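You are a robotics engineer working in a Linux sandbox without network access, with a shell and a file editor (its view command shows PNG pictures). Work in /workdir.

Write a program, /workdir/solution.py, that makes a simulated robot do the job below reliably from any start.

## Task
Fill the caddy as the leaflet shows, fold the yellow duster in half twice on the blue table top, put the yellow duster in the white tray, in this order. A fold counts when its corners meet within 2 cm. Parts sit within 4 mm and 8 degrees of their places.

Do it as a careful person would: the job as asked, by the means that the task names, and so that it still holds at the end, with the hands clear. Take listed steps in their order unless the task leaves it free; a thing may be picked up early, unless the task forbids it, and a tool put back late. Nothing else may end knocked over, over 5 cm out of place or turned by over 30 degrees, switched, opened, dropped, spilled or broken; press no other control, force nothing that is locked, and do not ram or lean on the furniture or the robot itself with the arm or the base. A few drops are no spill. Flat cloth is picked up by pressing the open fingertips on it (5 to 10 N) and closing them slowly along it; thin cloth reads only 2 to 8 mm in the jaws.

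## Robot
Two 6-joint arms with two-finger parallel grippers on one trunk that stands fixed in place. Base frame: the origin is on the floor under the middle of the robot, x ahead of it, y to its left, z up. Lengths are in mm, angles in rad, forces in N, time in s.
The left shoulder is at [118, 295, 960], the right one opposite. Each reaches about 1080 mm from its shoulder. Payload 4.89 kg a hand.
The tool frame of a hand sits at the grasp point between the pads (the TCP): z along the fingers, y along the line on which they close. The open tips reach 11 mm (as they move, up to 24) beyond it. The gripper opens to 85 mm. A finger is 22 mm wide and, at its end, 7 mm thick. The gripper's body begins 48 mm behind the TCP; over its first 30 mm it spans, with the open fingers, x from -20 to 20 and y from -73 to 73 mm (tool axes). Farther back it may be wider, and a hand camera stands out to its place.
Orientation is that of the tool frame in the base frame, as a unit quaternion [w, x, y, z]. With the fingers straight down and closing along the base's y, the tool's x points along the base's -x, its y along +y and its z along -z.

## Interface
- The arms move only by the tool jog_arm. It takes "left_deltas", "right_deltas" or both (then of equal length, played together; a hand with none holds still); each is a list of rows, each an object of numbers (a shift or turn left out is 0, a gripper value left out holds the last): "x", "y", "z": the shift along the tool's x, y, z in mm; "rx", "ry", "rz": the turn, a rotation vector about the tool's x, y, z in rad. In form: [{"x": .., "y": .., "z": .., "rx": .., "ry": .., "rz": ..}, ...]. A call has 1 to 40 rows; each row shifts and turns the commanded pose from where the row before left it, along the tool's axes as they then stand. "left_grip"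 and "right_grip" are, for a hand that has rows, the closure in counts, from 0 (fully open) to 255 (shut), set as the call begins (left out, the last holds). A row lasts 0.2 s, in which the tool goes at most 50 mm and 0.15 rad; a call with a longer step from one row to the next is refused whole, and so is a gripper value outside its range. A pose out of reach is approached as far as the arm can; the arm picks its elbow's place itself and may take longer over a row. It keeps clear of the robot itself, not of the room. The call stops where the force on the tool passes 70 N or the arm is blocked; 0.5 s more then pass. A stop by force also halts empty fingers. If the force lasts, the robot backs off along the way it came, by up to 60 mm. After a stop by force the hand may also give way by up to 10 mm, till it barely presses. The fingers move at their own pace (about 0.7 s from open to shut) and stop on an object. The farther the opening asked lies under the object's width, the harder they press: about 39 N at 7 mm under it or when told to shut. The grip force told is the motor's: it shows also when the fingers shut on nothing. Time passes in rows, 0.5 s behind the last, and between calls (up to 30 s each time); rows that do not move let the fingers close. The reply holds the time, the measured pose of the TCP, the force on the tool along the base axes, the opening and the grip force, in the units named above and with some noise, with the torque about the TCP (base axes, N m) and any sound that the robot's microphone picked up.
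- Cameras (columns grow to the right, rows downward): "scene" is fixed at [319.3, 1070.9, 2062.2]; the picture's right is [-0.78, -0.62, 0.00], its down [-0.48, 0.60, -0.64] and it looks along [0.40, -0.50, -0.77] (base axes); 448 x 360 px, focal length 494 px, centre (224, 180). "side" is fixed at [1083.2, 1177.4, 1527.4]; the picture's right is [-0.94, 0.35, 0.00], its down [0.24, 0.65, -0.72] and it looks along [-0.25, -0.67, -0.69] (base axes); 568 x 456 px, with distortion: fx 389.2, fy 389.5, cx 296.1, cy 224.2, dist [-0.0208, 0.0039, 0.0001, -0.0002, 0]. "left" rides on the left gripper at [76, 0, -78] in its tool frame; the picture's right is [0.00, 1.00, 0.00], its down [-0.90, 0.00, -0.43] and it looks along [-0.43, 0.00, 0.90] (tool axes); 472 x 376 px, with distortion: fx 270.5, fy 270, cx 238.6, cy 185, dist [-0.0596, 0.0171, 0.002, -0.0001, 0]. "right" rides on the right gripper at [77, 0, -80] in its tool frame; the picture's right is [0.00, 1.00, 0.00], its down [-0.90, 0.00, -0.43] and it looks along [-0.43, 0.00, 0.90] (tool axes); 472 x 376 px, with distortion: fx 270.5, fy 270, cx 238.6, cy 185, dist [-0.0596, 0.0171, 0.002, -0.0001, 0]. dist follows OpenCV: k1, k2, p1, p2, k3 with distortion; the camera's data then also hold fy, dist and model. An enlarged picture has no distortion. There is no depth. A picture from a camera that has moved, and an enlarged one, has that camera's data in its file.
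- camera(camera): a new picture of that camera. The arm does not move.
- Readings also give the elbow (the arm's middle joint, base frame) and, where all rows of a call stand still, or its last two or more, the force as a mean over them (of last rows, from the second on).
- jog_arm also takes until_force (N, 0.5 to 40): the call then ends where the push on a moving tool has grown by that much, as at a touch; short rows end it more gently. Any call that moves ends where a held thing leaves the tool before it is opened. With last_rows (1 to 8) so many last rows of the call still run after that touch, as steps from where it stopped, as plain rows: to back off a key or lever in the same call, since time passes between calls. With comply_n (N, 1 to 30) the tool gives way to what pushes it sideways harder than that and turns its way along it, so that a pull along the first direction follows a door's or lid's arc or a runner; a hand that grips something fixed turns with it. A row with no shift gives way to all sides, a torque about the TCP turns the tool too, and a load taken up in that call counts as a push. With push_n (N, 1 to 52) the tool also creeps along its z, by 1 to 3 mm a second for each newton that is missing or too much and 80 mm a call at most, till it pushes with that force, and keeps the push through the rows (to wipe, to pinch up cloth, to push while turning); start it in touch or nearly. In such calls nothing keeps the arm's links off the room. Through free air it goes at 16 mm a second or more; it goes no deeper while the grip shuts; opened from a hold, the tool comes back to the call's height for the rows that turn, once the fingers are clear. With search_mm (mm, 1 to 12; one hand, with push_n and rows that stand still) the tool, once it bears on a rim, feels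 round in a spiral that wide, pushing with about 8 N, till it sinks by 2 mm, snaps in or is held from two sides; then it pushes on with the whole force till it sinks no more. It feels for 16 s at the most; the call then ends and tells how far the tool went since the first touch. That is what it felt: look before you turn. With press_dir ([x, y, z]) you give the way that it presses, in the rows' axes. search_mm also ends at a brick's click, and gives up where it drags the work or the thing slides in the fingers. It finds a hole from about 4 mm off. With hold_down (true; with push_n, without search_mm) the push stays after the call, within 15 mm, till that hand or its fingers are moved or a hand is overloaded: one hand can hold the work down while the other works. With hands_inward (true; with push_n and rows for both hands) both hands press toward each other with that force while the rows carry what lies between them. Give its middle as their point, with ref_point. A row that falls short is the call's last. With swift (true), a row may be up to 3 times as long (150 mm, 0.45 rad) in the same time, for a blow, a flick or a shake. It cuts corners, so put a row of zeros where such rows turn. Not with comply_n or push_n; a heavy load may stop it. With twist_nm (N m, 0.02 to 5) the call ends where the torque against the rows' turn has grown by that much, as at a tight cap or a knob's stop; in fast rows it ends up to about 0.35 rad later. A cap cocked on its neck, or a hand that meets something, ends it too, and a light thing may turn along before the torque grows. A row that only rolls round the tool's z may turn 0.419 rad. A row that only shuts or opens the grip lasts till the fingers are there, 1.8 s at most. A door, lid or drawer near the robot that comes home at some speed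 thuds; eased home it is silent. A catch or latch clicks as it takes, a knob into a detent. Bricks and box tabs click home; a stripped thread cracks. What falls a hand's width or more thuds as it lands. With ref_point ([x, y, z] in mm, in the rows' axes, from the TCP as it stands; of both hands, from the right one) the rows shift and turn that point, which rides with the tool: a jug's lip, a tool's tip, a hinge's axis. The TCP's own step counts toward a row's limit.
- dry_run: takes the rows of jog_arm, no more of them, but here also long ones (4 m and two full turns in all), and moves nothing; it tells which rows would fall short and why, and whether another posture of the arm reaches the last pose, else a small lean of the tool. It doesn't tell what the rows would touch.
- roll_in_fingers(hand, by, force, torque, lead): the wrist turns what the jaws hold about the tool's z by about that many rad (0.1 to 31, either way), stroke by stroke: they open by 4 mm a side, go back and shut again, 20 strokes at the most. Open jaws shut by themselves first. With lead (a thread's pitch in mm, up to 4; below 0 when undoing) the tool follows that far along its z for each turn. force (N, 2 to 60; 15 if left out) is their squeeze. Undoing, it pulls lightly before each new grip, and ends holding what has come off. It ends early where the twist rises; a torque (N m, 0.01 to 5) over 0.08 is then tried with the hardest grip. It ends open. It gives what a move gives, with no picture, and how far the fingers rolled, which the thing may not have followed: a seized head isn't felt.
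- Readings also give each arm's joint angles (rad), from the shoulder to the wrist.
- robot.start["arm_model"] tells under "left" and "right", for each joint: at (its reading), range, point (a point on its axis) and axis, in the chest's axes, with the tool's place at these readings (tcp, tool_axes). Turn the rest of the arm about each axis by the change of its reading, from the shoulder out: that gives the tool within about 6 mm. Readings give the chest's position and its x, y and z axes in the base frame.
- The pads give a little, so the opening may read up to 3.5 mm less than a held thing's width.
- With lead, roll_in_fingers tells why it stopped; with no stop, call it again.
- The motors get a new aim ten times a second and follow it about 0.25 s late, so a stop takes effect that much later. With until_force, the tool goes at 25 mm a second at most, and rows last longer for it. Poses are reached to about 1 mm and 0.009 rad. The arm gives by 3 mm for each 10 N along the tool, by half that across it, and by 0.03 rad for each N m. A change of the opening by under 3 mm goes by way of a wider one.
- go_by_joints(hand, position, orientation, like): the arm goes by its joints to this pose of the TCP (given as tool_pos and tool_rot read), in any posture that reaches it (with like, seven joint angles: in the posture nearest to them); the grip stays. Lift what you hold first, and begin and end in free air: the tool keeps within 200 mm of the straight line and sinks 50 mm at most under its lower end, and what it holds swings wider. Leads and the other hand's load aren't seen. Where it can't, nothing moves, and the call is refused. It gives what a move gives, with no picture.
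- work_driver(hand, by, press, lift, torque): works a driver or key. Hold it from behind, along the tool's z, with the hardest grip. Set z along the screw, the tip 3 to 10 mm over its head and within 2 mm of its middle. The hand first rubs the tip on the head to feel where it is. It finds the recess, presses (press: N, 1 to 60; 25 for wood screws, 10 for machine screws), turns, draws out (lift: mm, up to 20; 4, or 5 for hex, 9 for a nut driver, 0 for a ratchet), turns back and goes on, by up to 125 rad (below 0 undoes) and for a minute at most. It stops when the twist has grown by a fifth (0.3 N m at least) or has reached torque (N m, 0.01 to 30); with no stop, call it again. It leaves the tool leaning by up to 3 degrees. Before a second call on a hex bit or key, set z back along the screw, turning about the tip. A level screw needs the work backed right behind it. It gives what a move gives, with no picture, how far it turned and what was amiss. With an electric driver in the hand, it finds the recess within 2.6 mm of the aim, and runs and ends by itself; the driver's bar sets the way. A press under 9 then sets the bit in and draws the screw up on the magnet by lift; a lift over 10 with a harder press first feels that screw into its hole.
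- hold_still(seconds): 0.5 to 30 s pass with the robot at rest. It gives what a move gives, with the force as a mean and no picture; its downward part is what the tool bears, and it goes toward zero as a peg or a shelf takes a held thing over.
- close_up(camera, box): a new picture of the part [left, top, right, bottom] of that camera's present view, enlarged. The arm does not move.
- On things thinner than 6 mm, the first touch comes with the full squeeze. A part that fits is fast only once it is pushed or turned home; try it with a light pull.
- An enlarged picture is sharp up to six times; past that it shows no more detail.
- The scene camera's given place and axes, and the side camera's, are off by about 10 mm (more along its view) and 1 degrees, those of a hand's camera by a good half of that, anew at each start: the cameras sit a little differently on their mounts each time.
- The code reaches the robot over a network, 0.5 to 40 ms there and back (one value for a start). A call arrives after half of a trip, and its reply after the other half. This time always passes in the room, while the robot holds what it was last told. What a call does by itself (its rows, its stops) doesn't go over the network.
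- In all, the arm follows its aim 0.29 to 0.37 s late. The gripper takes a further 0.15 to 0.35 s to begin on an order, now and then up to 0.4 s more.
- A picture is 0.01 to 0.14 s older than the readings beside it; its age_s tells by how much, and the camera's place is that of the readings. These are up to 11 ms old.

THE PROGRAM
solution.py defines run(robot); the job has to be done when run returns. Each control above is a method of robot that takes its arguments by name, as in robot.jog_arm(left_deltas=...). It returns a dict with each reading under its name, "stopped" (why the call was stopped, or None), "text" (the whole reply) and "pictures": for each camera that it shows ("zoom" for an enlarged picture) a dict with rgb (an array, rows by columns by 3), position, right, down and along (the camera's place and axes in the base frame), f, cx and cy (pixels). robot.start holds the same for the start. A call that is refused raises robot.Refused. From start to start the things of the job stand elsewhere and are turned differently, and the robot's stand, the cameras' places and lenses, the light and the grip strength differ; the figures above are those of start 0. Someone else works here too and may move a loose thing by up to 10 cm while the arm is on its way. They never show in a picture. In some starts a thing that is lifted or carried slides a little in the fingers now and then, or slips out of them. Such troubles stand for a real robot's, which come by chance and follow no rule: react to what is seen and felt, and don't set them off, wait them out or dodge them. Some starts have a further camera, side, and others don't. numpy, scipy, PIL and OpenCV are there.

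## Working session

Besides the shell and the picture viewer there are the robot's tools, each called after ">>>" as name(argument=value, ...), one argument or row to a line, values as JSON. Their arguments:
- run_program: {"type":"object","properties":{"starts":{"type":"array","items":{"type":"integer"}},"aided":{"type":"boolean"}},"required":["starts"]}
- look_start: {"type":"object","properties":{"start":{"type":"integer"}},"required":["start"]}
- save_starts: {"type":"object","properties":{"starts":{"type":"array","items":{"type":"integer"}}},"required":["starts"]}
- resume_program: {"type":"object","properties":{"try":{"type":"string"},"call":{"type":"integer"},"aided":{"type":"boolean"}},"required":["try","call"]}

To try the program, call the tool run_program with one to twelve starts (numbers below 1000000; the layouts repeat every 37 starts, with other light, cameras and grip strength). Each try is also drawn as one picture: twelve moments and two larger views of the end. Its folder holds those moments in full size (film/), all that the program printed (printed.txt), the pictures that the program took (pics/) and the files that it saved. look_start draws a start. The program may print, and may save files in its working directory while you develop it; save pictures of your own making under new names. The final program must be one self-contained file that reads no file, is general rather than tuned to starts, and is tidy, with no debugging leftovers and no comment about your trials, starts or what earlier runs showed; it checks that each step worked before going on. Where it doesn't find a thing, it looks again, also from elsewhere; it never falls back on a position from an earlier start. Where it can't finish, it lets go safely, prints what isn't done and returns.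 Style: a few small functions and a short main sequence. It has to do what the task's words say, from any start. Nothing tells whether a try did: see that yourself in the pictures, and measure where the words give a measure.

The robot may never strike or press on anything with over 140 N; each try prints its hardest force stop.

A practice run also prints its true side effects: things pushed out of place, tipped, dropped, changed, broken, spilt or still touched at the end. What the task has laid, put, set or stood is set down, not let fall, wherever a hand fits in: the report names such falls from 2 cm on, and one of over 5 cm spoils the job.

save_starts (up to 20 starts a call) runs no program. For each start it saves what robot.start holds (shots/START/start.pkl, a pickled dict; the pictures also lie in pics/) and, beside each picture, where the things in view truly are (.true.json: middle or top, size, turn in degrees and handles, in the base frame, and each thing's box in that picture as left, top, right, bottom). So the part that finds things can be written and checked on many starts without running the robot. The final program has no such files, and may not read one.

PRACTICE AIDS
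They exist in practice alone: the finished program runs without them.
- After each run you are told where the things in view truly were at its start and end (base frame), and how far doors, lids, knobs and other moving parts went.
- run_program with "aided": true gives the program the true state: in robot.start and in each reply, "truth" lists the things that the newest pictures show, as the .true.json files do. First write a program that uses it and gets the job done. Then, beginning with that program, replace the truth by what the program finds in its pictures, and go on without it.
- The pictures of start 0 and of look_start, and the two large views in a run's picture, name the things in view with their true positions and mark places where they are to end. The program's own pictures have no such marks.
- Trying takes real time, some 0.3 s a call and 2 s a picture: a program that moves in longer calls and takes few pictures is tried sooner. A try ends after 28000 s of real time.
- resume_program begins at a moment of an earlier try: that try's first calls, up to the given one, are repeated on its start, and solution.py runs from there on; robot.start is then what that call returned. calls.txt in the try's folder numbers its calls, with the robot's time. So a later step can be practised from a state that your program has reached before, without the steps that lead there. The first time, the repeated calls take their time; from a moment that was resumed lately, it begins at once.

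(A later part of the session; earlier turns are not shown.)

```bash
cd /workdir; cat src/40_shapes.py src/50_room.py src/60_parts.py
```

```text
# ---------------------------------------------------------------- shapes and edge fitting

class Shape:
    """A round or square solid given by rings: height, half width along x (and y), colour of the wall above."""

    def __init__(self, *rings):
        self.round, self.ends_differ = len(rings[0]) == 3, len(rings) > 2
        rings = [(rings[0][0], 0, rings[0][-1]), *rings, (rings[-1][0], 0, None)]
        self.rings = np.array([(ring[1], ring[-2], ring[0]) for ring in rings], float)
        self.half, self.height = self.rings[1, :2], self.rings[-1, 2]
        around = heading(np.arange(28) * np.pi / 14) if self.round else np.array([X + Y, Y - X, -X - Y, X - Y])
        low = self.rings[:, None] * (around + Z)
        low_next = np.roll(low, -1, axis=1)
        normals = unit(np.cross(low_next[1:] - low[:-1], low[1:] - low_next[:-1]))
        edges, faces = [], []
        for k, j in np.ndindex(normals.shape[:2]):
            a, b, c, d, colour = low[k, j], low_next[k, j], low[k + 1, j], low_next[k + 1, j], rings[k][-1]
            if k > 0 and colour != "bristle":
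                edges += [(p, unit(b - a), normals[k, j], -normals[k, j]) for p in spaced(a, b, 3)]
            if a[2] < c[2] and colour != "bristle":
                other = normals[k, j - 1] if self.round else -normals[k, j]
                edges += [(p, unit(c - a), normals[k, j], other) for p in spaced(a, c, 3)]
            faces.append((a, b, c, d, normals[k, j], colour, norm(np.cross(d - a, c - b)) / 2))
        self.edge_table = [np.array(column) for column in zip(*edges)]
        self.corners = low.reshape(-1, 3)
        a, b, c, d, normals, colours, areas = (np.array(column) for column in zip(*faces))
        spread, u, v = (np.outer([0.8192, 0.671, 0.5497], np.arange(2000)) % 1)[..., None]
        face = np.searchsorted(np.cumsum(areas), spread[:, 0] * areas.sum())
        self.skin = (1 - v) * (a[face] + u * (b - a)[face]) + v * (c[face] + u * (d - c)[face])
        self.normals, self.colours = normals[face], colours[face]

    def holds(self, p):
        """Whether the points lie inside."""
        half = [np.interp(p[..., 2], self.rings[:, 2], self.rings[:, k]) for k in (0, 1)]
        if self.round:
            return norm(p[..., :2]) < half[0] - 0.1
        return (np.abs(p[..., 0]) < half[0]) & (np.abs(p[..., 1]) < half[1])

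    def edges(self, eye):
        """Points on the edges and outlines that show from eye, and the edges' directions."""
        points, tangents, one, other = self.edge_table
        sight = unit(eye - points)
        hidden = self.holds(points[:, None] + np.arange(1, 40, 2)[:, None] * sight[:, None]).any(axis=1)
        shows = (dot(one, sight) * dot(other, sight) < 0) & ~hidden
        return points[shows], tangents[shows]


def spaced(a, b, spacing):
    """Evenly spaced points between a and b."""
    count = max(1, round(norm(b - a) / spacing))
    return a + np.outer((np.arange(count) + 0.5) / count, b - a)


def edge_gaps(view, points, tangents, reach):
    """For points on edges: the direction across the edge, the way to the picture's edge, and its strength."""
    across = unit(np.cross(points - at(view.camera), tangents))
    pixel = view.pixel_size(points.mean(axis=0))
    reach = max(reach, 2.7 * pixel)
    steps, spacing = np.linspace(-reach, reach, 33, retstep=True)
    pixels = view.project(points[:, None] + steps[:, None] * across[:, None])
    blur = max(0.7 * pixel / spacing, 0.8)
    slope = blur * norm(ndimage.gaussian_filter1d(sample(view.rgb, pixels), blur, axis=1, order=1, mode="nearest"))
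    peak = np.argmax((slope * np.exp(-0.5 * (steps / reach) ** 2))[:, 1:-1], axis=1) + 1
    a, b, c = (slope[np.arange(len(points)), peak + k] for k in (-1, 0, 1))
    gaps = steps[peak] + spacing * np.clip(0.5 * (a - c) / np.minimum(a - 2 * b + c, -1e-6), -1, 1)
    strength = np.where((b >= a) & (b >= c), b ** 2 / (b ** 2 + 3 ** 2), 0)
    return across, gaps, strength, sample(view.clear, pixels).min(axis=1) > 0.9


def edge_share(across, found):
    """The share of edges found; low if those that run in any one direction are missing."""
    mean, padding = found.sum() / max(len(found), 20), (0.02 * len(found) + 1) * np.eye(3)
    worst = linalg.eigvalsh((across.T * found) @ across + mean * padding, across.T @ across + padding)[0]
    return np.sqrt(mean * max(worst, 0))


def fit_edges(shape, T, views, reaches, freedom, axes=np.eye(3), calibrate=False, ground=None):
    """Move pose T till the shape's edges lie on the pictures' edges; returns it and the share of edges found.

    freedom scales the shifts and turns along the axes that T may take. With calibrate, the camera's mount is
    fitted too. Edges under the ground, a function of points, do not count.
    """
    scale = np.r_[freedom, calibrate * np.array([8, 8, 8, 0.02, 0.02, 0.02])]
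    for reach in reaches:
        rows = []
        for view in views:
            C = view.camera
            points, tangents = shape.edges(local(T, at(C)))
            points = carry(T, points)
            across, gaps, strength, seen = edge_gaps(view, points, tangents @ T[:3, :3].T, reach)
            if ground:
                seen &= points[:, 2] > ground(points) - 2
            rows.append(np.c_[across @ axes, np.cross(points - at(T), across) @ axes, -across @ C[:3, :3],
                              np.cross(across, points - at(C)) @ C[:3, :3], gaps, strength][seen])
        rows = np.concatenate(rows)
        slopes, gaps, strength, step = rows[:, :12] * scale, rows[:, 12], rows[:, 13], np.zeros(12)
        for softness in (0.5, 0.35, 0.25, 0.25):
            weights = strength / (1 + ((gaps - slopes @ step) / (softness * reach)) ** 2) ** 2
            step = np.linalg.solve((slopes.T * weights) @ slopes + np.eye(12), slopes.T @ (weights * gaps))
        found = strength * np.exp(-0.5 * ((gaps - slopes @ step) / max(0.5, 0.6 * views[0].pixel_size(at(T)))) ** 2)
        step *= scale
        T = pose(at(T) + axes @ step[:3], axes @ step[3:6]) @ shifted(T, -at(T))
        if calibrate:
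            views[0].arm.mount_error = views[0].arm.mount_error @ pose(step[6:9], step[9:])
    return T, edge_share(rows[:, :3], found)


class Caddy:
    """The rims of the caddy's holes, about the middle of its top; x points from its front to its back."""

    half, height, depth = np.array([56, 98]), 22, 14

    def __init__(self):
        points, outward = [], []
        for part in PARTS:
            half = part.shape.half + PLAY
            if part.shape.round:
                normals = heading(np.arange(32) * np.pi / 16)
                rim = normals * half[0]
            else:
                normals = np.repeat([X, Y, -X, -Y], 8, axis=0)
                rim = (normals + np.tile(np.linspace(-0.8, 0.8, 8), 4)[:, None] * np.cross(Z, normals)) * np.r_[half, 0]
            points.append(rim + np.r_[part.hole, 0])
            outward.append(normals)
        self.points, self.outward = np.concatenate(points), np.concatenate(outward)

    def edges(self, eye):
        return self.points, np.cross(Z, self.outward)


class Part:
    def __init__(self, name, hole, *rings):
        self.name, self.hole, self.shape = name, np.array(hole), Shape(*rings)
        self.pose, self.placed, self.leads = None, False, []


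PLAY = 0.75
PARTS = [
    Part("oil bottle", (26.1, 8.1), (0, 12.5, "yellow"), (26.3, 12.7, "white"), (45, 12.7, "yellow"),
         (52.3, 6.8, "red"), (62.2, 6.8, "red"), (64, 2.4, "red"), (78.2, 1.2, "red")),
    Part("cleaner bottle", (26.1, 66.35), (0, 17, "blue"), (39.8, 17, "white"), (51.5, 17, "blue"),
         (68, 9.4, "white"), (78, 9.4, "white")),
    Part("wheel gauge", (26.1, -76.25), (0, 10.9, 7.1, "brass"), (34, 10.9, 7.1, "brass")),
    Part("graphite tube", (26.1, -34.05), (0, 9.5, "black"), (38, 9.7, "white"), (56.8, 9.7, "black"),
         (64.6, 5.3, "black"), (74, 5.3, "black"), (76, 2.4, "black"), (90, 1.2, "black")),
    Part("grease pot", (-27.1, 66.4), (0, 19, "white"), (24, 19, "white"), (24.1, 20, "white"), (33.7, 20, "white")),
    Part("wheel brush", (-27.1, -64.15), (0, 8, 20, "orange"), (26.1, 8, 20, "orange"), (26.1, 5.5, 17.5, "bristle"),
         (36, 5.5, 17.5, "bristle")),
    Part("abrasive block", (-27.1, 4.1), (0, 10, 25, "pink"), (32, 10, 25, "pink")),
]
CADDY = Caddy()


def hole_of(caddy, part):
    """The part's pose when it sits in its hole."""
    return caddy @ pose(np.r_[part.hole, -CADDY.depth])


# ---------------------------------------------------------------- the table and the big things on it

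TABLE_HEIGHT = 740
TABLE_HALF, BOARD_HALF, TRAY_HALF = np.array([305, 595]), np.array([150, 110]), np.array([110, 110])
BOARD_HEIGHT, TRAY_HEIGHT = 9, 22


class Chart:
    """Square cells on a level rectangle round a pose."""

    def __init__(self, T, half, cell):
        self.pose, self.cell, self.count = T, cell, np.ceil(np.divide(half, cell)).astype(int)
        self.shape = tuple(2 * self.count + 1)
        self.own = grid(*(cell * np.arange(-n, n + 1) for n in self.count), [0]).reshape(self.shape + (3,))
        self.points = carry(T, self.own)

    def read(self, image, points):
        return sample(image, (local(self.pose, points)[..., :2] / self.cell + self.count)[..., ::-1])

    def share(self, views, image_of):
        """For each cell, the mean of the views' images there, and the number of views that see it."""
        total = seen = 0
        for view in views:
            pixels = view.project(self.points)
            total, seen = total + sample(image_of(view) * view.clear, pixels), seen + sample(view.clear, pixels)
        return total / np.maximum(seen, 0.01), seen

    def best_match(self, evidence, pattern, radius, yaws):
        """The pose at which a pattern, a function of points in its own frame, agrees best with the evidence."""
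        patch = Chart(np.eye(4), (radius, radius), self.cell).own
        found = []
        for yaw in yaws:
            kernel = pattern(local(pose(turn=yaw * Z), patch)).astype(np.float32)
            match = cv2.filter2D(np.float32(evidence), -1, kernel / np.abs(kernel).sum(), borderType=cv2.BORDER_CONSTANT)
            found.append((match.max(), yaw, np.unravel_index(match.argmax(), match.shape)))
        quality, yaw, cell = max(found)
        return self.pose @ pose(self.own[cell], yaw * Z), quality


def outside(points, half):
    """How far points lie outside of a rectangle round the origin; negative inside."""
    return np.max(np.abs(points[..., :2]) - half, axis=-1)


def find_rectangle(views, colour, half, chart):
    """The pose of a rectangle of this colour on the chart, and how well it matches."""
    def pattern(points):
        distance = outside(points, half) / chart.cell
        return np.interp(distance, (-0.5, 0.5, 4, 5), (1, -0.5, -0.5, 0))

    share, _ = chart.share(views, lambda view: view.shows[colour])
    return chart.best_match(share, pattern, norm(half) + 5 * chart.cell, np.radians(np.arange(-90, 90, 2)))


def locate(views, colour, half, chart):
    """The pose of a level rectangle of this colour, fitted to its edges."""
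    T, match = find_rectangle(views, colour, half, chart)
    if match < 0.2:
        raise Trouble(f"no {colour} rectangle was found")
    outline = Shape((0, *half, colour), (0.01, *half, colour))
    return fit_edges(outline, facing_away(T), views, (20, 20, 12, 6, 3), (9, 9, 0, 0, 0, 0.03))[0]


def facing_away(T):
    """The same level rectangle, with its x axis pointing away from the robot."""
    return T if axis(T, 0) @ at(T) > 0 else T @ pose(turn=np.pi * Z)


def blobs(mask):
    """The mask's connected pieces, largest first."""
    labels, _ = ndimage.label(mask)
    return (labels == k + 1 for k in np.argsort(-np.bincount(labels.ravel())[1:]))


def box(T, half, depth):
    """The corners of a box whose top is centred on T."""
    return carry(T, grid([-half[0], half[0]], [-half[1], half[1]], [0, -depth]))


def depth_in(mask):
    """For each cell of the mask, the distance in cells to the nearest cell outside of it."""
    return cv2.distanceTransform(np.uint8(mask), cv2.DIST_L2, 5)


def wide_pieces(mask, radius):
    """What is wider than twice the radius in the mask, with its corners."""
    core = depth_in(mask) > radius
    return ndimage.binary_propagation(core, mask=mask & (depth_in(~core) < 3 * radius))


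def duster_pixels(view):
    yellow = ndimage.binary_fill_holes(view.shows["yellow"] & (view.clear > 0))
    return wide_pieces(yellow, 22 / view.pixel_size(view.on_plane(view.centre, TABLE_HEIGHT)))


def find_caddy(view, table):
    """The pose of the caddy's top, told by its dark holes, and how well they match."""
    rims = cKDTree(CADDY.points)

    def pattern(points):
        distance, k = rims.query(points)
        return np.clip(dot(points - CADDY.points[k], CADDY.outward[k]) / 2, -1, 1) * (distance < 7)

    chart = Chart(shifted(table, (BOARD_HEIGHT + CADDY.height) * Z), TABLE_HALF, 2)
    red, _ = chart.share([view], lambda view: view.rgb[..., 0])
    warm, _ = chart.share([view], lambda view: view.shows["wood"] | view.shows["orange"])
    contrast = (red - ndimage.gaussian_filter(red, 6)) * (ndimage.uniform_filter(warm, 9) > 0.6)
    return chart.best_match(contrast, pattern, 110, np.radians(np.arange(-180, 180, 4)))


class Room:
    """Where the table and the big things on it are."""

    def __init__(self, table):
        self.table, self.chart, self.fine = table, Chart(table, TABLE_HALF + 100, 4), Chart(table, TABLE_HALF + 100, 1.2)
        self.board = self.caddy = self.tray = None
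        self.clutter = self.duster = np.zeros(self.chart.shape, bool)

    def on(self, points, *things):
        """Whether the points lie over one of these things."""
        halves = {"table": TABLE_HALF, "board": BOARD_HALF, "caddy": CADDY.half, "tray": TRAY_HALF}
        return np.any([outside(local(getattr(self, name), points), halves[name]) < 0 for name in things], axis=0)

    def ground(self, points):
        """The height of the table, the board or the caddy under the points."""
        heights = np.full(points.shape[:-1], at(self.table)[2])
        for name in ("board", "caddy"):
            heights[self.on(points, name)] = at(getattr(self, name))[2]
        return heights

    def map_duster(self, views):
        share, seen = self.chart.share(views, duster_pixels)
        self.duster = np.where(seen > 0.5, share > 0.6, self.duster) & self.on(self.chart.points, "table")

    def map_clutter(self, views):
        """Mark all else that hides the table top; the wall behind counts too."""
        points = self.chart.points
        hidden = self.chart.share(views, lambda view: view.shows["table"])[0] < 0.3
        hidden &= self.on(points, "table") | (self.chart.own[..., 0] > 0)
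        known = ndimage.binary_dilation(self.on(points, "board", "tray") | self.duster, iterations=4)
        self.clutter = wide_pieces(hidden & ~known, 35 / self.chart.cell)

    def weigh(self, view):
        """Note for each colour how much each pixel speaks for a part of that colour."""
        seen = view.on_plane(grid(*map(np.arange, view.size)).reshape(*view.size, 2).swapaxes(0, 1), at(self.table)[2])
        caddy = view.outline(box(self.caddy, CADDY.half, CADDY.height), 2)
        wood = view.shows["wood"] & (caddy | view.outline(box(self.board, BOARD_HALF, BOARD_HEIGHT), 2))
        free = (view.clear > 0) & ~(caddy & view.shows["brown"])
        bare = free & (outside(local(self.table, seen), TABLE_HALF) < -10)
        bare &= self.chart.read(self.clutter | self.duster, seen) == 0
        bare &= ~view.outline(box(self.tray, TRAY_HALF, TRAY_HEIGHT), 3)
        bare &= ~ndimage.binary_dilation(duster_pixels(view), iterations=2)
        bare &= np.abs(outside(local(self.board, seen), BOARD_HALF + 4)) > 6 * view.shows["black"] - 1
        against = np.where(view.shows["table"], -1, np.where(wood, -0.5, -0.2)) * bare
        view.evidence = {colour: np.float32(np.where(shows & ~wood, free if colour in ("pink", "blue") else bare, against))
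                         for colour, shows in view.shows.items()}


# ---------------------------------------------------------------- finding the parts

RESTING = pose(turn=np.pi / 2 * np.array([0 * Z, Y, 2 * X, X]))
ANY_WAY, FLAT = (4, 4, 4, 0.15, 0.15, 0.15), (4, 4, 4, 0, 0, 0.15)
PLAINEST_FIRST = ("blue", "pink", "yellow", "black", "orange", "white", "brass")
DICE = np.random.default_rng(0)


def agreement(shape, poses, views, count=300):
    """For each pose, how much the pictures' colours speak for the shape being there; about 1 at best."""
    points, total = np.float32(carry(poses, shape.skin[:count])), 0
    for view in views:
        sight = np.einsum("nij,ni->nj", poses[:, :3, :3], unit(at(view.camera) - at(poses)))
        facing, pixels = np.maximum(sight @ shape.normals[:count].T, 0), view.project(points)
        for colour in set(shape.colours):
            own = shape.colours[:count] == colour
            total = total + dot(facing[:, own], sample(view.evidence[colour], pixels[:, own]))
    return total * 4 / count / len(views)


def laid_down(room, shape, middles, turns):
    """Poses of the shape with these middles and turns that touch the ground, and how far their low sides gape."""
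    poses = pose(middles) @ turns @ pose(-Z * shape.height / 2)
    points = carry(poses, np.r_[shape.corners[::4 if shape.round else 1], shape.skin[:40]])
    gaps = np.sort(points[..., 2] - room.ground(points), axis=1)
    poses[:, 2, 3] -= gaps[:, 0]
    return poses, gaps[:, 7] - gaps[:, 0]


def likely_poses(room, shape, views, spots):
    """For each way of lying or standing, the pose near one of the spots that the colours speak for most."""
    for rest in RESTING[:3 if shape.round else 4]:
        middles, count = spots[DICE.integers(len(spots), size=1200)], 40
        turns = pose(turn=DICE.uniform(-np.pi, np.pi, (len(middles), 1)) * Z) @ rest
        for spread in (1, 0.7, 0.5, 0.3, 0.15, 0):
            poses, gapes = laid_down(room, shape, middles, turns)
            scores = agreement(shape, poses, views, count) - 0.01 * gapes
            best = np.argsort(-scores)[np.arange(200) % int(4 + 26 * spread)]
            jitter = spread * DICE.normal(size=(len(best), 6)) * (np.arange(len(best)) >= 30)[:, None]
            middles = middles[best] + 6 * jitter[:, :3]
            turns, count = pose(turn=jitter[:, 3:] * [0.15, 0.15, 0.4]) @ turns[best], 150
        yield poses[scores.argmax()]


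def squared(shape, T):
    """The nearest pose in which the shape stands or lies flat, about the same middle."""
    up = T[2, :3].copy()
    flat = up * [1, 1, 0] if shape.round and abs(up[2]) < 0.7 else up * (np.abs(up) == np.abs(up).max())
    return T @ pose(Z * shape.height / 2, np.cross(unit(flat), up)) @ pose(-Z * shape.height / 2)


def fitted(room, shape, T, views, flat=False):
    """The pose fitted to the edges, after a score for it and the share of edges found."""
    T, freedom = (squared(shape, T), FLAT) if flat else (T, ANY_WAY)
    T, edges = fit_edges(shape, T, views, (6, 4, 3, 2, 1.5), freedom, ground=room.ground)
    points = carry(T, np.r_[shape.corners, shape.skin[:200]])
    afloat = np.min(points[:, 2] - room.ground(points))
    likely = (0.6 + 0.4 * np.exp(-(afloat / 4) ** 2)) * (0.85 if shape.ends_differ and T[2, 2] < -0.5 else 1)
    return likely * (1.07 if flat else 1) * edges * max(agreement(shape, T[None], views)[0], 0) ** 0.2, edges, T


def best_fit(room, shape, views, poses, retries):
    """The best fit of the shape from these poses, and from shaken and reversed copies of the best so far."""
    best = max((fitted(room, shape, T, views, flat) for T in poses for flat in (False, True)), key=lambda fit: fit[0])
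    for k in range(retries):
        turn = pose(turn=DICE.normal(size=3) * 0.15) @ shifted(best[2], -at(best[2])) @ pose(turn=np.pi * X * (k % 5 == 0))
        middle = carry(best[2], [Z * shape.height / 2]) + DICE.normal(size=3) * 2.5
        fit = fitted(room, shape, laid_down(room, shape, middle, turn)[0][0], views, k % 2)
        best = max(best, fit, key=lambda fit: fit[0])
    return best


def search(room, part, views):
    """Fits of the part at the spots that show its colour most, best first."""
    chart, fits = Chart(room.table, TABLE_HALF + 15, 3), []
    chart.points[..., 2] = room.ground(chart.points) + 14
    share, seen = chart.share(views, lambda view: view.evidence[part.shape.colours[0]])
    share = ndimage.gaussian_filter(np.maximum(share, 0) * np.minimum(seen, 2), 5 / chart.cell)
    share[room.chart.read(depth_in(~room.clutter), chart.points) < 3] = 0
    while len(fits) < 5 and share.max() > 0.12 and all(fit[0] < 0.33 for fit in fits):
        peak = chart.points[np.unravel_index(share.argmax(), share.shape)]
        distance = norm(chart.points - peak)
        seeing = [view for view in views if sample(view.clear, view.project(peak[None]))[0] > 0] or views
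        poses = likely_poses(room, part.shape, seeing, chart.points[distance < 10 + part.shape.height / 3])
        fits.append(best_fit(room, part.shape, seeing, poses, 2))
        share[np.minimum(distance, norm(chart.points - middle_of(part, fits[-1][2])) - 5) < 30] = 0
    return sorted(fits, key=lambda fit: -fit[0])


def middle_of(part, T=None):
    return carry(part.pose if T is None else T, [Z * part.shape.height / 2])[0]


def explain(view, part):
    """Let the part's pixels no longer speak for or against other parts."""
    pixels = view.outline(carry(part.pose, part.shape.corners), 1)
    for image in view.evidence.values():
        image[pixels] = 0
```

```bash
cd /workdir; cat src/70_plan.py src/75_look.py 
```

```text
# ---------------------------------------------------------------- keeping clear, and choosing a grasp

HOVER, WALL_HEIGHT = 70, 2000

# Room beside the part for each finger, room to keep round the fingers, and the cost of making do with that
BERTHS = ((8, 6, 0), (5.5, 3.5, 1.5), (13, 3.5, 2), (4, 2, 4))


class Skyline:
    """How high the table is built up at each spot, with these parts on it."""

    def __init__(self, room, parts):
        self.chart, self.base, self.grown = room.fine, at(room.table)[2], {}
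        piles = [np.minimum(2.5 * room.chart.cell * depth_in(mask) + foot * mask, top)
                 for mask, foot, top in ((room.clutter, 20, 290), (room.duster, 5, 65))]
        points = self.chart.points
        self.heights = np.float32(np.max([room.chart.read(np.maximum(*piles), points), room.ground(points) - self.base,
                                          TRAY_HEIGHT * room.on(points, "tray")], axis=0))
        self.heights[self.chart.own[..., 0] > TABLE_HALF[0]] = WALL_HEIGHT
        for part in parts:
            if part.pose is not None:
                self.add(part.shape, part.pose)

    def add(self, shape, T):
        points = carry(T, np.r_[shape.skin, shape.edge_table[0]])
        cells = np.round(local(self.chart.pose, points)[:, :2] / self.chart.cell + self.chart.count).astype(int)
        np.maximum.at(self.heights, tuple(np.clip(cells, 0, 2 * self.chart.count).T), points[:, 2] - self.base)

    def top(self, points, margin):
        """The height of the highest thing within the margin round each point."""
        if margin not in self.grown:
            size = 2 * round(margin / self.chart.cell) + 1
            kind = cv2.MORPH_ELLIPSE if margin < 20 else cv2.MORPH_RECT
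            self.grown[margin] = cv2.dilate(self.heights, cv2.getStructuringElement(kind, (size, size)))
        return self.base + self.chart.read(self.grown[margin], points)

    def gap(self, points, margin):
        return np.min(points[..., 2] - self.top(points, margin), axis=-1)

    def hand_gap(self, arm, poses, opening, margin):
        """For each pose, how far the arm could sink before it touches something."""
        return np.min([self.gap(carry(poses, finger_points(opening).reshape(-1, 3)), margin),
                       self.gap(carry(poses, HAND_BODY), 14) - 6, self.gap(arm.links(poses), 50) - 55], axis=0)


def travel(arm, sky, goal, load=None, opening=None, speed=200):
    """Go up as far as is needed to pass over everything, then across, then down to the goal."""
    start = arm.pose
    lowest = max(at(start)[2], at(goal)[2], 0 if load is not None else sky.base + 135)
    for height in lowest + np.arange(0, 300, 12):
        up, over = (shifted(T, (height - at(T)[2]) * Z) for T in (start, goal))
        path = np.r_[[up], arm.between(up, over, 40)]
        gap = sky.hand_gap(arm, path, max(arm.opening, opening or 0), 12).min()
        if gap > 12 and (load is None or sky.gap(carry(path, load), 12).min() > 12):
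            return arm.go(up, over, goal, speed=speed, opening=opening)
    raise Trouble("there is no free way")


def symmetries(shape):
    """The poses that lay the shape on itself."""
    turns = pose(turn=np.outer(np.arange(0, 6.2, np.pi / (12 if shape.round else 1)), Z))
    return turns if shape.ends_differ else np.r_[turns, turns @ pose(shape.height * Z, np.pi * X)]


def grasps(shape):
    """For each pair of sides: the width, tool poses in the shape's frame that hold it there, and their costs."""
    widest = shape.rings[:, :2].max(axis=0)
    top = shape.rings[shape.rings[:, 0] > 0.9 * widest[0], 2].max()
    pad = grid(np.linspace(-10, 10, 7), [0], -np.arange(1.5, 35, 3))
    for side in range(1 if shape.round else 2):
        width, span, along = 2 * widest[1 - side], 3.3 if shape.round else widest[side], (X, Y)[side]
        offsets = np.arange(-4, 5) * (max(span, 10) / 4)
        pitch, offset, height = grid(np.arange(-12, 12) * np.pi / 12, offsets, np.arange(top, 0, -1.5 - top / 25)).T[..., None]
        fingers = np.sin(pitch) * along - np.cos(pitch) * Z
        tips = frame(offset * along + height * Z, np.cross(np.cross(Z, along), fingers), fingers)
        touch = carry(tips, pad)
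        touching = (np.abs(touch @ along) < span) & (touch[..., 2] > 0) & (touch[..., 2] < top)
        count = np.maximum(touching.sum(axis=1), 1)
        centre = np.sum(touch * touching[..., None], axis=1) / count[:, None]
        lopsided = np.abs(touching @ pad[:, 0]) / count + np.abs(centre @ along) / 2
        costs = (8 if shape.round else 20) / count + 0.12 * lopsided + 0.02 * np.abs(centre[:, 2] - top / 2)
        yield width, (tips @ pose(-finger_tip(width) * Z))[count > 4], costs[count > 4]


def posture_costs(arm, sky, poses, width):
    """What it costs the arm to take these poses; infinite where it plainly cannot."""
    costs = np.full(poses.shape[:-2], np.inf)
    steep = poses[..., 2, 2] < -0.48
    T = poses[steep]
    tips = grid([-11, 11], [-width / 2 - 9, width / 2 + 9], [finger_tip(width)])
    can = arm.reaches(T) & arm.reaches(shifted(T, HOVER * Z)) & (sky.gap(carry(T, tips), 0) > 1)
    costs[steep] = np.where(can, 3 * np.arccos(np.minimum(-T[:, 2, 2], 1)) ** 1.5 + 0.25 * np.abs(arm.roll(T)), np.inf)
    return costs


def berth_costs(arm, sky, poses, costs, width):
    """The costs with that of a tight spot added, and how wide to open the hand at each pose."""
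    untried, openings, extra = np.isfinite(costs), np.zeros(costs.shape), np.full(costs.shape, np.inf)
    for room_for_finger, margin, cost in BERTHS:
        opening, fits = width + 2 * room_for_finger, untried.copy()
        fits[untried] = sky.hand_gap(arm, poses[untried], opening, margin) > 1.5
        extra[fits], openings[fits], untried = cost, opening, untried & ~fits
    return costs + extra, openings


def plan_transfer(arm, room, part, goal):
    """The best way to take the part from where it is to the goal in one grasp, or None."""
    start = frame(at(part.pose), Z, axis(part.pose, 2)) if part.shape.round and part.pose[2, 2] < 0.98 else part.pose
    ends, skies, best = [T @ symmetries(part.shape) for T in (start, goal)], [], None
    for T in (start, goal):
        skies.append(Skyline(room, [other for other in PARTS if other is not part]))
        skies[-1].add(part.shape, T)
    for width, holds, costs in grasps(part.shape):
        postures = [posture_costs(arm, sky, end[:, None] @ holds, width) for sky, end in zip(skies, ends)]
        least = costs + postures[0].min(axis=0) + postures[1].min(axis=0)
        for batch in np.array_split(np.argsort(least), len(least) // 15):
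            if least[batch[0]] >= (best.cost - 0.5 if best else np.inf):
                break
            (picking, pick_openings), (placing, place_openings) = (
                berth_costs(arm, sky, end[:, None] @ holds[batch], posture[:, batch], width)
                for sky, end, posture in zip(skies, ends, postures))
            total = costs[batch] + picking.min(axis=0) + placing.min(axis=0)
            k = total.argmin()
            i, j = picking[:, k].argmin(), placing[:, k].argmin()
            if total[k] < (best.cost if best else np.inf):
                best = SimpleNamespace(cost=total[k], width=width, hold=holds[batch[k]], start=ends[0][i], goal=ends[1][j],
                                       pick_opening=pick_openings[i, k], place_opening=place_openings[j, k])
    return best


def free_spots(room, parts, near):
    """Bare, flat spots well away from these parts and all else, the nearest to a point first."""
    sky = Skyline(room, parts)
    spots = Chart(room.table, TABLE_HALF - 70, 15).points.reshape(-1, 3)
    spots[:, 2] = room.ground(spots)
    rim = np.abs(outside(local(room.board, spots), BOARD_HALF))
    spots = spots[(sky.top(spots, 50) < spots[:, 2] + 10) & (rim > 40) & ~room.on(spots, "caddy")]
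    return spots[np.argsort(norm(spots - near))]


# ---------------------------------------------------------------- looking round

def look(arm, table, target, offset, turn=0, width=None, sky=None):
    """A picture of the target from this offset in the table's axes, or from as near to there as the arm gets."""
    eye = target + table[:3, :3] @ offset
    for _ in range(40):
        T = sight_pose(eye, target, bearing(axis(table, 0)) + turn)
        if not arm.reaches(T):
            eye = eye + 15 * level(arm.shoulder - eye)
        elif sky and sky.hand_gap(arm, T, FULLY_OPEN, 12) < 20:
            eye = eye + 12 * Z - 6 * axis(table, 0)
        else:
            break
    opening = None if arm.holds else FULLY_OPEN
    if sky:
        travel(arm, sky, T, opening=opening, speed=240)
    else:
        arm.go(T, opening=opening, speed=240)
    return snap(arm, target if width else None, width)


def park(arm):
    arm.go(frame(np.array([440, 450 * arm.side, 1100]), -X, -Z), speed=240)


def find_table(robot, arms):
    """The table's rough pose from the fixed cameras; if they don't show it, again with the arms drawn back."""
    pictures = robot.start["pictures"]
    names = [name for name in pictures if name not in ("left", "right")]
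    for _ in range(2):
        in_the_way = np.concatenate([arm.links(arm.pose) for arm in arms])
        views = [View(pictures[name], in_the_way=in_the_way) for name in names]
        table, match = find_rectangle(views, "table", TABLE_HALF + 20, Chart(pose((600, 0, TABLE_HEIGHT)), (1300, 1500), 20))
        if match > 0.2:
            return facing_away(table)
        for arm in arms:
            park(arm)
        pictures = {name: robot.camera(camera=name)["pictures"][name] for name in names}
    raise Trouble("the blue table was not found")


def best_caddy(views, table):
    finds = [find_caddy(view, table) for view in views if view.shows["wood"].mean() > 0.04]
    return max(finds, key=lambda find: find[1], default=(table, 0))


def overview(arm, table):
    """Pictures of the whole table from high up, and the pose of the caddy in them."""
    views = []
    for x, ys in ((-150, (-390, -130, 130, 390)), (-50, (260, 0, -260))):
        views += [look(arm, table, carry(table, [(x, y, 0)])[0], (-130, 0, 470)) for y in ys]
        caddy, match = best_caddy(views[-len(ys):], table)
        if match > 22:
            return views, caddy
    raise Trouble("the caddy was not found")


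def explore(arm, table):
    """Calibrate the hand's camera on the caddy's holes, and find the big things on the table."""
    views, caddy = overview(arm, table)
    stands = (((-30, 110, 270), -1.3), ((-10, 0, 290), 0), ((-30, -110, 270), 1.3), ((-150, 0, 250), 0))
    near = [look(arm, caddy, at(caddy), offset, turn, 190) for offset, turn in stands]
    views += [look(arm, caddy, carry(caddy, [(-40, y, 0)])[0], (-30, 0, 300)) for y in (-130, 130)]
    caddy, edges = fit_edges(CADDY, caddy, near + views, (12, 12, 9, 9, 6, 6, 4, 3, 2, 1.5, 1.5), (30, 30, 30, 0, 0, 0.1), calibrate=True)
    if fit_edges(CADDY, caddy, near, (1.5,), np.zeros(6))[1] < 0.5:
        raise Trouble("the camera could not be calibrated on the caddy")
    table = shifted(table, (at(caddy)[2] - CADDY.height - BOARD_HEIGHT - at(table)[2]) * Z)
    room = Room(locate(views, "table", TABLE_HALF, Chart(table, TABLE_HALF + 200, 10)))
    room.caddy = caddy
    room.board = locate(views, "wood", BOARD_HALF, Chart(shifted(room.table, BOARD_HEIGHT * Z), TABLE_HALF, 6))
    room.tray = locate(views, "white", TRAY_HALF, Chart(shifted(room.table, TRAY_HEIGHT * Z), TABLE_HALF, 6))
    room.map_duster(views)
    room.map_clutter(views)
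    return room


def track_caddy(room, views, start):
    """Fit the caddy anew, from this pose, to the rims that the parts leave in sight; they move along with it."""
    placed = [part for part in PARTS if part.placed]
    views = [view.without([carry(hole_of(start, part), part.shape.corners.clip([-99, -99, CADDY.depth], None))
                           for part in placed]) for view in views]
    caddy, edges = fit_edges(CADDY, start, views, (6, 4, 3, 2, 1.5, 1.5), (3, 3, 0, 0, 0, 0.01))
    if edges > 0.45 and norm(carry(caddy, CADDY.points) - carry(room.caddy, CADDY.points)).max() > 1.5:
        room.caddy = caddy
        for part in placed:
            part.pose = hole_of(caddy, part)
    return edges > 0.45


def survey(arm, room, whole_table=False):
    """Look over the board and its surroundings, or over the whole table, and find the parts that are still loose."""
    middle = 0 if whole_table else local(room.table, at(room.board))[1] - 40
    front = [(-200, y, -110) for y in np.arange(-450, 451, 180) if whole_table or abs(y) < 300]
    back = [(-100 + 60 * whole_table, y, -10) for y in np.arange(420, -421, -210) if whole_table or abs(y) < 300]
    sky = Skyline(room, PARTS)
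    views = [look(arm, room.table, carry(room.table, [(x, middle + y, 0)])[0], (lean, 0, 320), sky=sky)
             for x, y, lean in front + back]
    if not track_caddy(room, views, room.caddy):
        track_caddy(room, views, best_caddy(views, room.table)[0])
    room.map_duster(views)
    for view in views:
        room.weigh(view)
    for part in sorted(PARTS, key=lambda part: (not part.placed, PLAINEST_FIRST.index(part.shape.colours[0]))):
        if not part.placed:
            fits = search(room, part, views)
            part.leads = [T for score, _, T in fits[:3] if score > 0.14]
            part.pose = part.leads[0] if part.leads else None
        for view in views if part.pose is not None else ():
            explain(view, part)


def close_look(arm, room, part, offset):
    """An enlarged picture of the part, without the parts that stand in front of it."""
    middle = middle_of(part)
    view = look(arm, room.table, middle, offset, width=55 + 0.7 * part.shape.height, sky=Skyline(room, PARTS))
    nearer = lambda other: norm((middle_of(other) - at(view.camera))[:2]) < norm((middle - at(view.camera))[:2])
    view = view.without([carry(other.pose, other.shape.corners) for other in PARTS if other.placed and nearer(other)])
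    room.weigh(view)
    return view


def inspect(arm, room, part):
    """Follow the part's leads till enlarged pictures show it, and fit its pose to them; returns the pictures."""
    for part.pose in part.leads:
        views = []
        for offset in ((-90, 70, 220), (10, -70, 230), (-100, -50, 210)):
            views.append(close_look(arm, room, part, offset))
            if len(views) > 1:
                spots = middle_of(part) + grid(range(-15, 16, 3), range(-15, 16, 3), [0])
                poses = [part.pose, *likely_poses(room, part.shape, views, spots)]
                _, edges, T = best_fit(room, part.shape, views, poses, 12)
                if edges > 0.5:
                    part.pose, part.leads = T, [T]
                    return views
    part.pose, part.leads = None, []
    raise Trouble(f"the {part.name} was not found")
```

```bash
cd /workdir; cat src/80_caddy.py src/99_main.py dev.py mk.sh; ls tools runs
```

```text
# ---------------------------------------------------------------- filling the caddy

def pick(arm, room, part, plan, views):
    """Look once more from just above the part, then take it."""
    travel(arm, Skyline(room, PARTS), shifted(plan.start @ plan.hold, HOVER * Z), opening=plan.pick_opening)
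    view = snap(arm, middle_of(part), 40 + part.shape.height)
    seen, edges = fit_edges(part.shape, plan.start, [view], (3, 2, 1.5), (2, 2, 0, 0, 0, 0.05))
    if edges < 0.35 or norm(at(seen) - at(plan.start)) > 3:
        raise Trouble(f"the {part.name} has moved")
    target = fit_edges(part.shape, plan.start, views + [view], (2, 1.5), FLAT)[0] @ plan.hold
    arm.settle_at(shifted(target, HOVER * Z))
    if arm.go(target, until_force=6) and at(arm.pose)[2] > at(target)[2] + 2:
        raise Trouble(f"the fingers met something on their way to the {part.name}")
    arm.settle_at(target)
    part.pose = None
    arm.grip(0)
    if abs(arm.opening + 1.5 - plan.width) > 4:
        raise Trouble(f"the fingers did not close on the {part.name}")


def seen_hold(arm, part, hold):
    """The tool's pose on the held part: as it was, unless the hand's camera clearly shows that the part has slid."""
    tool, pads = arm.pose, pose(10 * Z)
    held = tool @ np.linalg.inv(hold)
    view = snap(arm, middle_of(part, held), 25 + part.shape.height)
    fits = []
    for drop, turn in grid([0, 4, 8, 12], [0, -0.12, 0.12]):
        slid = shifted(tool, -drop * Z) @ pads @ pose(turn=turn * Y) @ np.linalg.inv(hold @ pads)
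        T, edges = fit_edges(part.shape, slid, [view], (3, 2, 1.5, 1, 1), (3, 0.3, 3, 0, 0.1, 0), tool[:3, :3])
        step = step_between(held @ hold @ pads, T @ hold @ pads)
        slide = norm(step[:3]) + 40 * norm(step[3:])
        fits.append((edges - 0.015 * slide + 0.1 * (slide < 5), edges, slide, T))
    _, edges, slide, T = max(fits, key=lambda fit: fit[0])
    return np.linalg.inv(T) @ tool if edges > 0.4 and slide > 5 else hold


def lower(arm, target):
    """Lower the hand gently to the target and a little beyond, till something bears."""
    arm.go(shifted(target, -8 * Z), speed=12, until_force=4)


def release(arm, part, plan):
    arm.grip(plan.place_opening)
    part.pose, part.leads = plan.goal, [plan.goal]
    arm.go(shifted(arm.pose, HOVER * Z), speed=100)


def carry_to(arm, room, part, plan, height):
    """Bring the held part to this height above its goal."""
    load = carry(np.linalg.inv(plan.hold), part.shape.skin[:400])
    travel(arm, Skyline(room, PARTS), shifted(plan.goal @ plan.hold, height * Z), load)
    plan.hold = seen_hold(arm, part, plan.hold)


def insert(arm, room, part, plan):
    """Put the held part in its hole, feeling for the hole where the part bears on its rim."""
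    goal_on_caddy = np.linalg.inv(room.caddy) @ plan.goal
    for _ in range(3):
        carry_to(arm, room, part, plan, CADDY.depth + 22)
        held = carry(arm.pose @ np.linalg.inv(plan.hold), part.shape.corners)
        track_caddy(room, [snap(arm).without([held])], room.caddy)
        plan.goal = room.caddy @ goal_on_caddy
        target = plan.goal @ plan.hold
        arm.settle_at(shifted(target, (CADDY.depth + 5) * Z))
        lower(arm, target)
        if 5 < at(arm.pose)[2] - at(target)[2] < CADDY.depth + 4:
            arm.grip(None, push_n=8, search_mm=3, press_dir=(-arm.pose[2, :3]).tolist())
        if at(arm.pose)[2] - at(target)[2] < 5:
            return release(arm, part, plan)
        arm.go(shifted(arm.pose, 20 * Z), speed=100)
    raise Trouble(f"the {part.name} does not go into its hole")


def in_its_hole(room, part):
    hole = hole_of(room.caddy, part)
    upright = abs(part.pose[2, 2]) > 0.99 and (part.pose[2, 2] > 0 or not part.shape.ends_differ)
    return upright and norm(middle_of(part) - middle_of(part, hole)) < 4


def seen_seated(arm, room, part):
    """Whether the part is seen from two sides to sit in its hole."""
    views = [close_look(arm, room, part, (-100, side, 210)) for side in (-80, 80)]
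    part.pose, edges = fit_edges(part.shape, part.pose, views, (5, 3, 2, 1.5), (2, 2, 1, 0.02, 0.02, 0.02), ground=room.ground)
    track_caddy(room, [view.without([carry(part.pose, part.shape.corners)]) for view in views], room.caddy)
    return edges > 0.5 and in_its_hole(room, part)


def put_aside(arm, room, part, views, away_from):
    """Stand the part on a free spot; false if there is no way to take it there."""
    spots = free_spots(room, [other for other in PARTS if other is not part], at(part.pose))
    spots = spots[norm(spots - away_from) > 110]
    plans = (plan_transfer(arm, room, part, pose(spot, turn * Z) @ shifted(room.caddy, -at(room.caddy)))
             for spot in spots[:40:13] for turn in ((0,) if part.shape.round else (0, np.pi / 2)))
    plan = next(filter(None, plans), None)
    if plan:
        pick(arm, room, part, plan, views)
        carry_to(arm, room, part, plan, 22)
        lower(arm, plan.goal @ plan.hold)
        release(arm, part, plan)
    return plan is not None


def make_room(arm, room, part):
    """Move the loose part that stands nearest to this one out of the way; false if none is near or can be taken."""
    distance = lambda other: norm(middle_of(other) - middle_of(part))
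    loose = [other for other in PARTS if other is not part and not other.placed and other.leads]
    return any(put_aside(arm, room, other, inspect(arm, room, other), middle_of(part))
               for other in sorted(loose, key=distance) if distance(other) < 90)


def advance(arm, room, part):
    """Put the part in its hole or, where that takes more than one grasp, get one step nearer to it."""
    views = inspect(arm, room, part)
    part.placed = in_its_hole(room, part)
    if part.placed:
        return
    plan = plan_transfer(arm, room, part, hole_of(room.caddy, part))
    if not plan or (plan.cost > 9 and part.pose[2, 2] < 0.7):
        if put_aside(arm, room, part, views, at(room.caddy)):
            return
    if plan:
        pick(arm, room, part, plan, views)
        insert(arm, room, part, plan)
        part.placed = seen_seated(arm, room, part)
    elif not make_room(arm, room, part):
        raise Trouble(f"the {part.name} cannot be got at")


def let_go(arm, room):
    """Put what the hand still holds on a free spot, and raise the hand."""
    if arm.holds:
        arm.go(shifted(arm.pose, 30 * Z), speed=100)
        spot = free_spots(room, PARTS, at(arm.pose))[0]
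        travel(arm, Skyline(room, PARTS), shifted(arm.pose, spot + 130 * Z - at(arm.pose)), grid([-30, 30], [-30, 30], [90]))
        arm.go(shifted(arm.pose, -130 * Z), speed=25, until_force=4)
    arm.grip(arm.opening + 10)
    arm.go(shifted(arm.pose, 60 * Z), speed=100)


def fill_caddy(arm, room):
    survey(arm, room)
    for part in PARTS:
        misses = 0
        for _ in range(8):
            try:
                advance(arm, room, part)
            except Trouble as trouble:
                print(trouble)
                misses += not part.leads
                let_go(arm, room)
                survey(arm, room, whole_table=misses % 2 == 0 and misses > 0)
            if part.placed:
                part.pose = hole_of(room.caddy, part)
                break
        else:
            print(f"the {part.name} is not in the caddy")


def run(robot):
    readings = dict(robot.start)
    arms = [Arm(robot, name, readings) for name in ("left", "right")]
    table = find_table(robot, arms)
    main, helper = sorted(arms, key=lambda arm: norm(arm.shoulder - at(table)))
    park(helper)
    room = explore(main, table)
    fill_caddy(main, room)


# ======== development harness (not part of the final program)
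import pickle, time, traceback, builtins, functools
_run = run
np.set_printoptions(suppress=True, precision=1, linewidth=200)
def _offline(r): return type(r).__name__ == 'Replay'
class _Rec:
    def __init__(s, robot):
        s.robot, s.Refused, s.start, s.calls, s.truth, s.t = robot, robot.Refused, robot.start, [], {}, 0
        s.f = open('rec.pkl', 'wb') if not _offline(robot) else None
        s.keep('start', {}, robot.start)
    def keep(s, name, k, r):
        s.calls.append(name); s.t = r.get('time_s', s.t)
        for t in r.get('truth') or []:
            o = s.truth.get(t['name']); c = lambda t: np.array(t.get('centre', t.get('top')), float)
            if o and norm(c(t) - c(o)) > 4 and t['name'] != _HELD[0] and _L and 'duster' not in t['name']: log('  moved', t['name'], c(t) - c(o), t.get('tilt'))
            s.truth[t['name']] = t
        if r.get('stopped') and 'as much as was asked' not in r['stopped'] and _L: log('  stop:', r['stopped'][:110])
        if s.f:
            r = dict(r, text=r.get('text', '')[:300] if r.get('stopped') or k.get('search_mm') else ''); r['truth'] = [{q: t.get(q) for q in ('name', 'centre', 'top', 'yaw', 'tilt', 'own_corners', 'lies_open', 'top_z') if q in t} for t in r.get('truth') or []]; k = {q: (len(v) if q.endswith('deltas') else v) for q, v in k.items()}; r['pictures'] = {n: dict(p, rgb=None) for n, p in (r.get('pictures') or {}).items()}
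            pickle.dump((name, k, r), s.f); s.f.flush()
    def __getattr__(s, name):
        def call(**k):
            try: r = getattr(s.robot, name)(**k)
            except s.Refused as e:
                s.keep(name, k, {'refused': str(e)}); raise
            s.keep(name, k, r); return r
        return call
_R = None; _L = None; _HELD = [None]
def log(*a):
    _L.write('%5.0f #%d ' % (_R.t, len(_R.calls) - 1) + ' '.join(('%.2f' % x) if isinstance(x, float) else str(x) for x in a) + '\n'); _L.flush()
_TROUBLES = [0]
class _Enough(BaseException): pass
def print(*a):
    log('!!', *a); _TROUBLES[0] += 1
    if _TROUBLES[0] >= _MOST and not _offline(_R.robot): raise _Enough()
_MOST = 4
def _err(part, T=None):
    T = part.pose if T is None else T; t = _R.truth.get(part.name)
    if T is None or not t: return '-'
    c = carry(T, [[0, 0, part.shape.height / 2]])[0]; tilt = np.degrees(np.arccos(np.clip(T[2, 2], -1, 1)))
    return '%s/%.0f(%d)' % (c - t['centre'] if norm(c - t['centre']) > 1.8 else 'ok', tilt, t['tilt'])
def _after(name, f):
    g = globals()[name]
    @functools.wraps(g)
    def h(*a, **k):
        r = g(*a, **k); f(r, *a, **k); return r
    globals()[name] = h
_after('explore', lambda r, arm, t: log('room', at(r.table), np.degrees(bearing(axis(r.table, 0))), 'caddy', at(r.caddy) - _R.truth.get('track care caddy', {}).get('centre', 0), 'mount', at(arm.mount_error)))
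_after('survey', lambda r, *a, **k: log('survey', *[p.name.replace('wheel ', '')[:4] + ':' + _err(p) for p in PARTS if not p.placed and (p.pose is None or not _R.truth.get(p.name) or norm(middle_of(p) - _R.truth[p.name]['centre']) > 4)]))
_after('inspect', lambda r, arm, room, p: log('inspect', p.name, len(r), _err(p)))
_after('plan_transfer', lambda r, *a: (not r or r.cost > 4) and log('plan', *([r.cost, 'tilts', int(np.degrees(np.arccos(min(1, -(r.start @ r.hold)[2, 2])))), int(np.degrees(np.arccos(min(1, -(r.goal @ r.hold)[2, 2])))), 'open', r.pick_opening, r.place_opening] if r else [None])))
_after('pick', lambda r, arm, room, p, *a: _HELD.__setitem__(0, p.name))
_c = [None]
def _tc(r, room, views, *a):
    if not r and len(views) > 2 or (_c[0] is not None and room.caddy is not _c[0]): log('caddy', r, len(views), at(room.caddy) - _R.truth.get('track care caddy', {}).get('centre', 0))
    _c[0] = room.caddy
_after('track_caddy', _tc)
_after('lower', lambda r, arm, t: at(arm.pose)[2] - at(t)[2] > 3 and log('lowered', at(arm.pose)[2] - at(t)[2]))
_after('seen_hold', lambda r, arm, p, hold: (r is not hold or not _err(p, arm.pose @ np.linalg.inv(r)).startswith('ok')) and log('hold', step_between(r, hold) * [1, 1, 1, 57, 57, 57] if r is not hold else 'kept', 'true', _err(p, arm.pose @ np.linalg.inv(r))))
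_after('seen_seated', lambda r, arm, room, p: log('seated', r, _err(p)))
_after('put_aside', lambda r, arm, room, p, *a: log('aside', p.name, r))
def run(robot):
    global _R, _L
    _L = open('log.txt' if not _offline(robot) else '/tmp/replay_log.txt', 'w'); _R = _Rec(robot)
    try: _run(_R)
    except _Enough: pass
    except Exception:
        log(traceback.format_exc()[-900:])
        if _offline(robot): raise
    log('end, cpu', time.process_time()); _L.close(); _R.f and _R.f.close()
#!/bin/bash
cd /workdir; cat "$@" > solution.py; python3 -m py_compile solution.py
runs:
002_start1
004_start0
005_start13
006_start14
006_start3
006_start34
007_start2
007_start20
007_start22
007_start28
007_start6
008_start20
009_start20
010_start20
011_start34
012_start34
013_start37
013_start42
013_start43
013_start45
013_start46
013_start49
013_start54
013_start58
013_start60
013_start63
013_start69
013_start70
014_start71
014_start75
014_start76
014_start78
014_start84
014_start89
015_start71
015_start75
015_start78
015_start89
016_start71
017_start71
017_start75
017_start77
017_start78
017_start79
017_start80
017_start81
017_start83

tools:
cases.py
data.py
ed.py
meas.py
mosaic.py
pics.py
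replay.py
show.sh
truth.py
```

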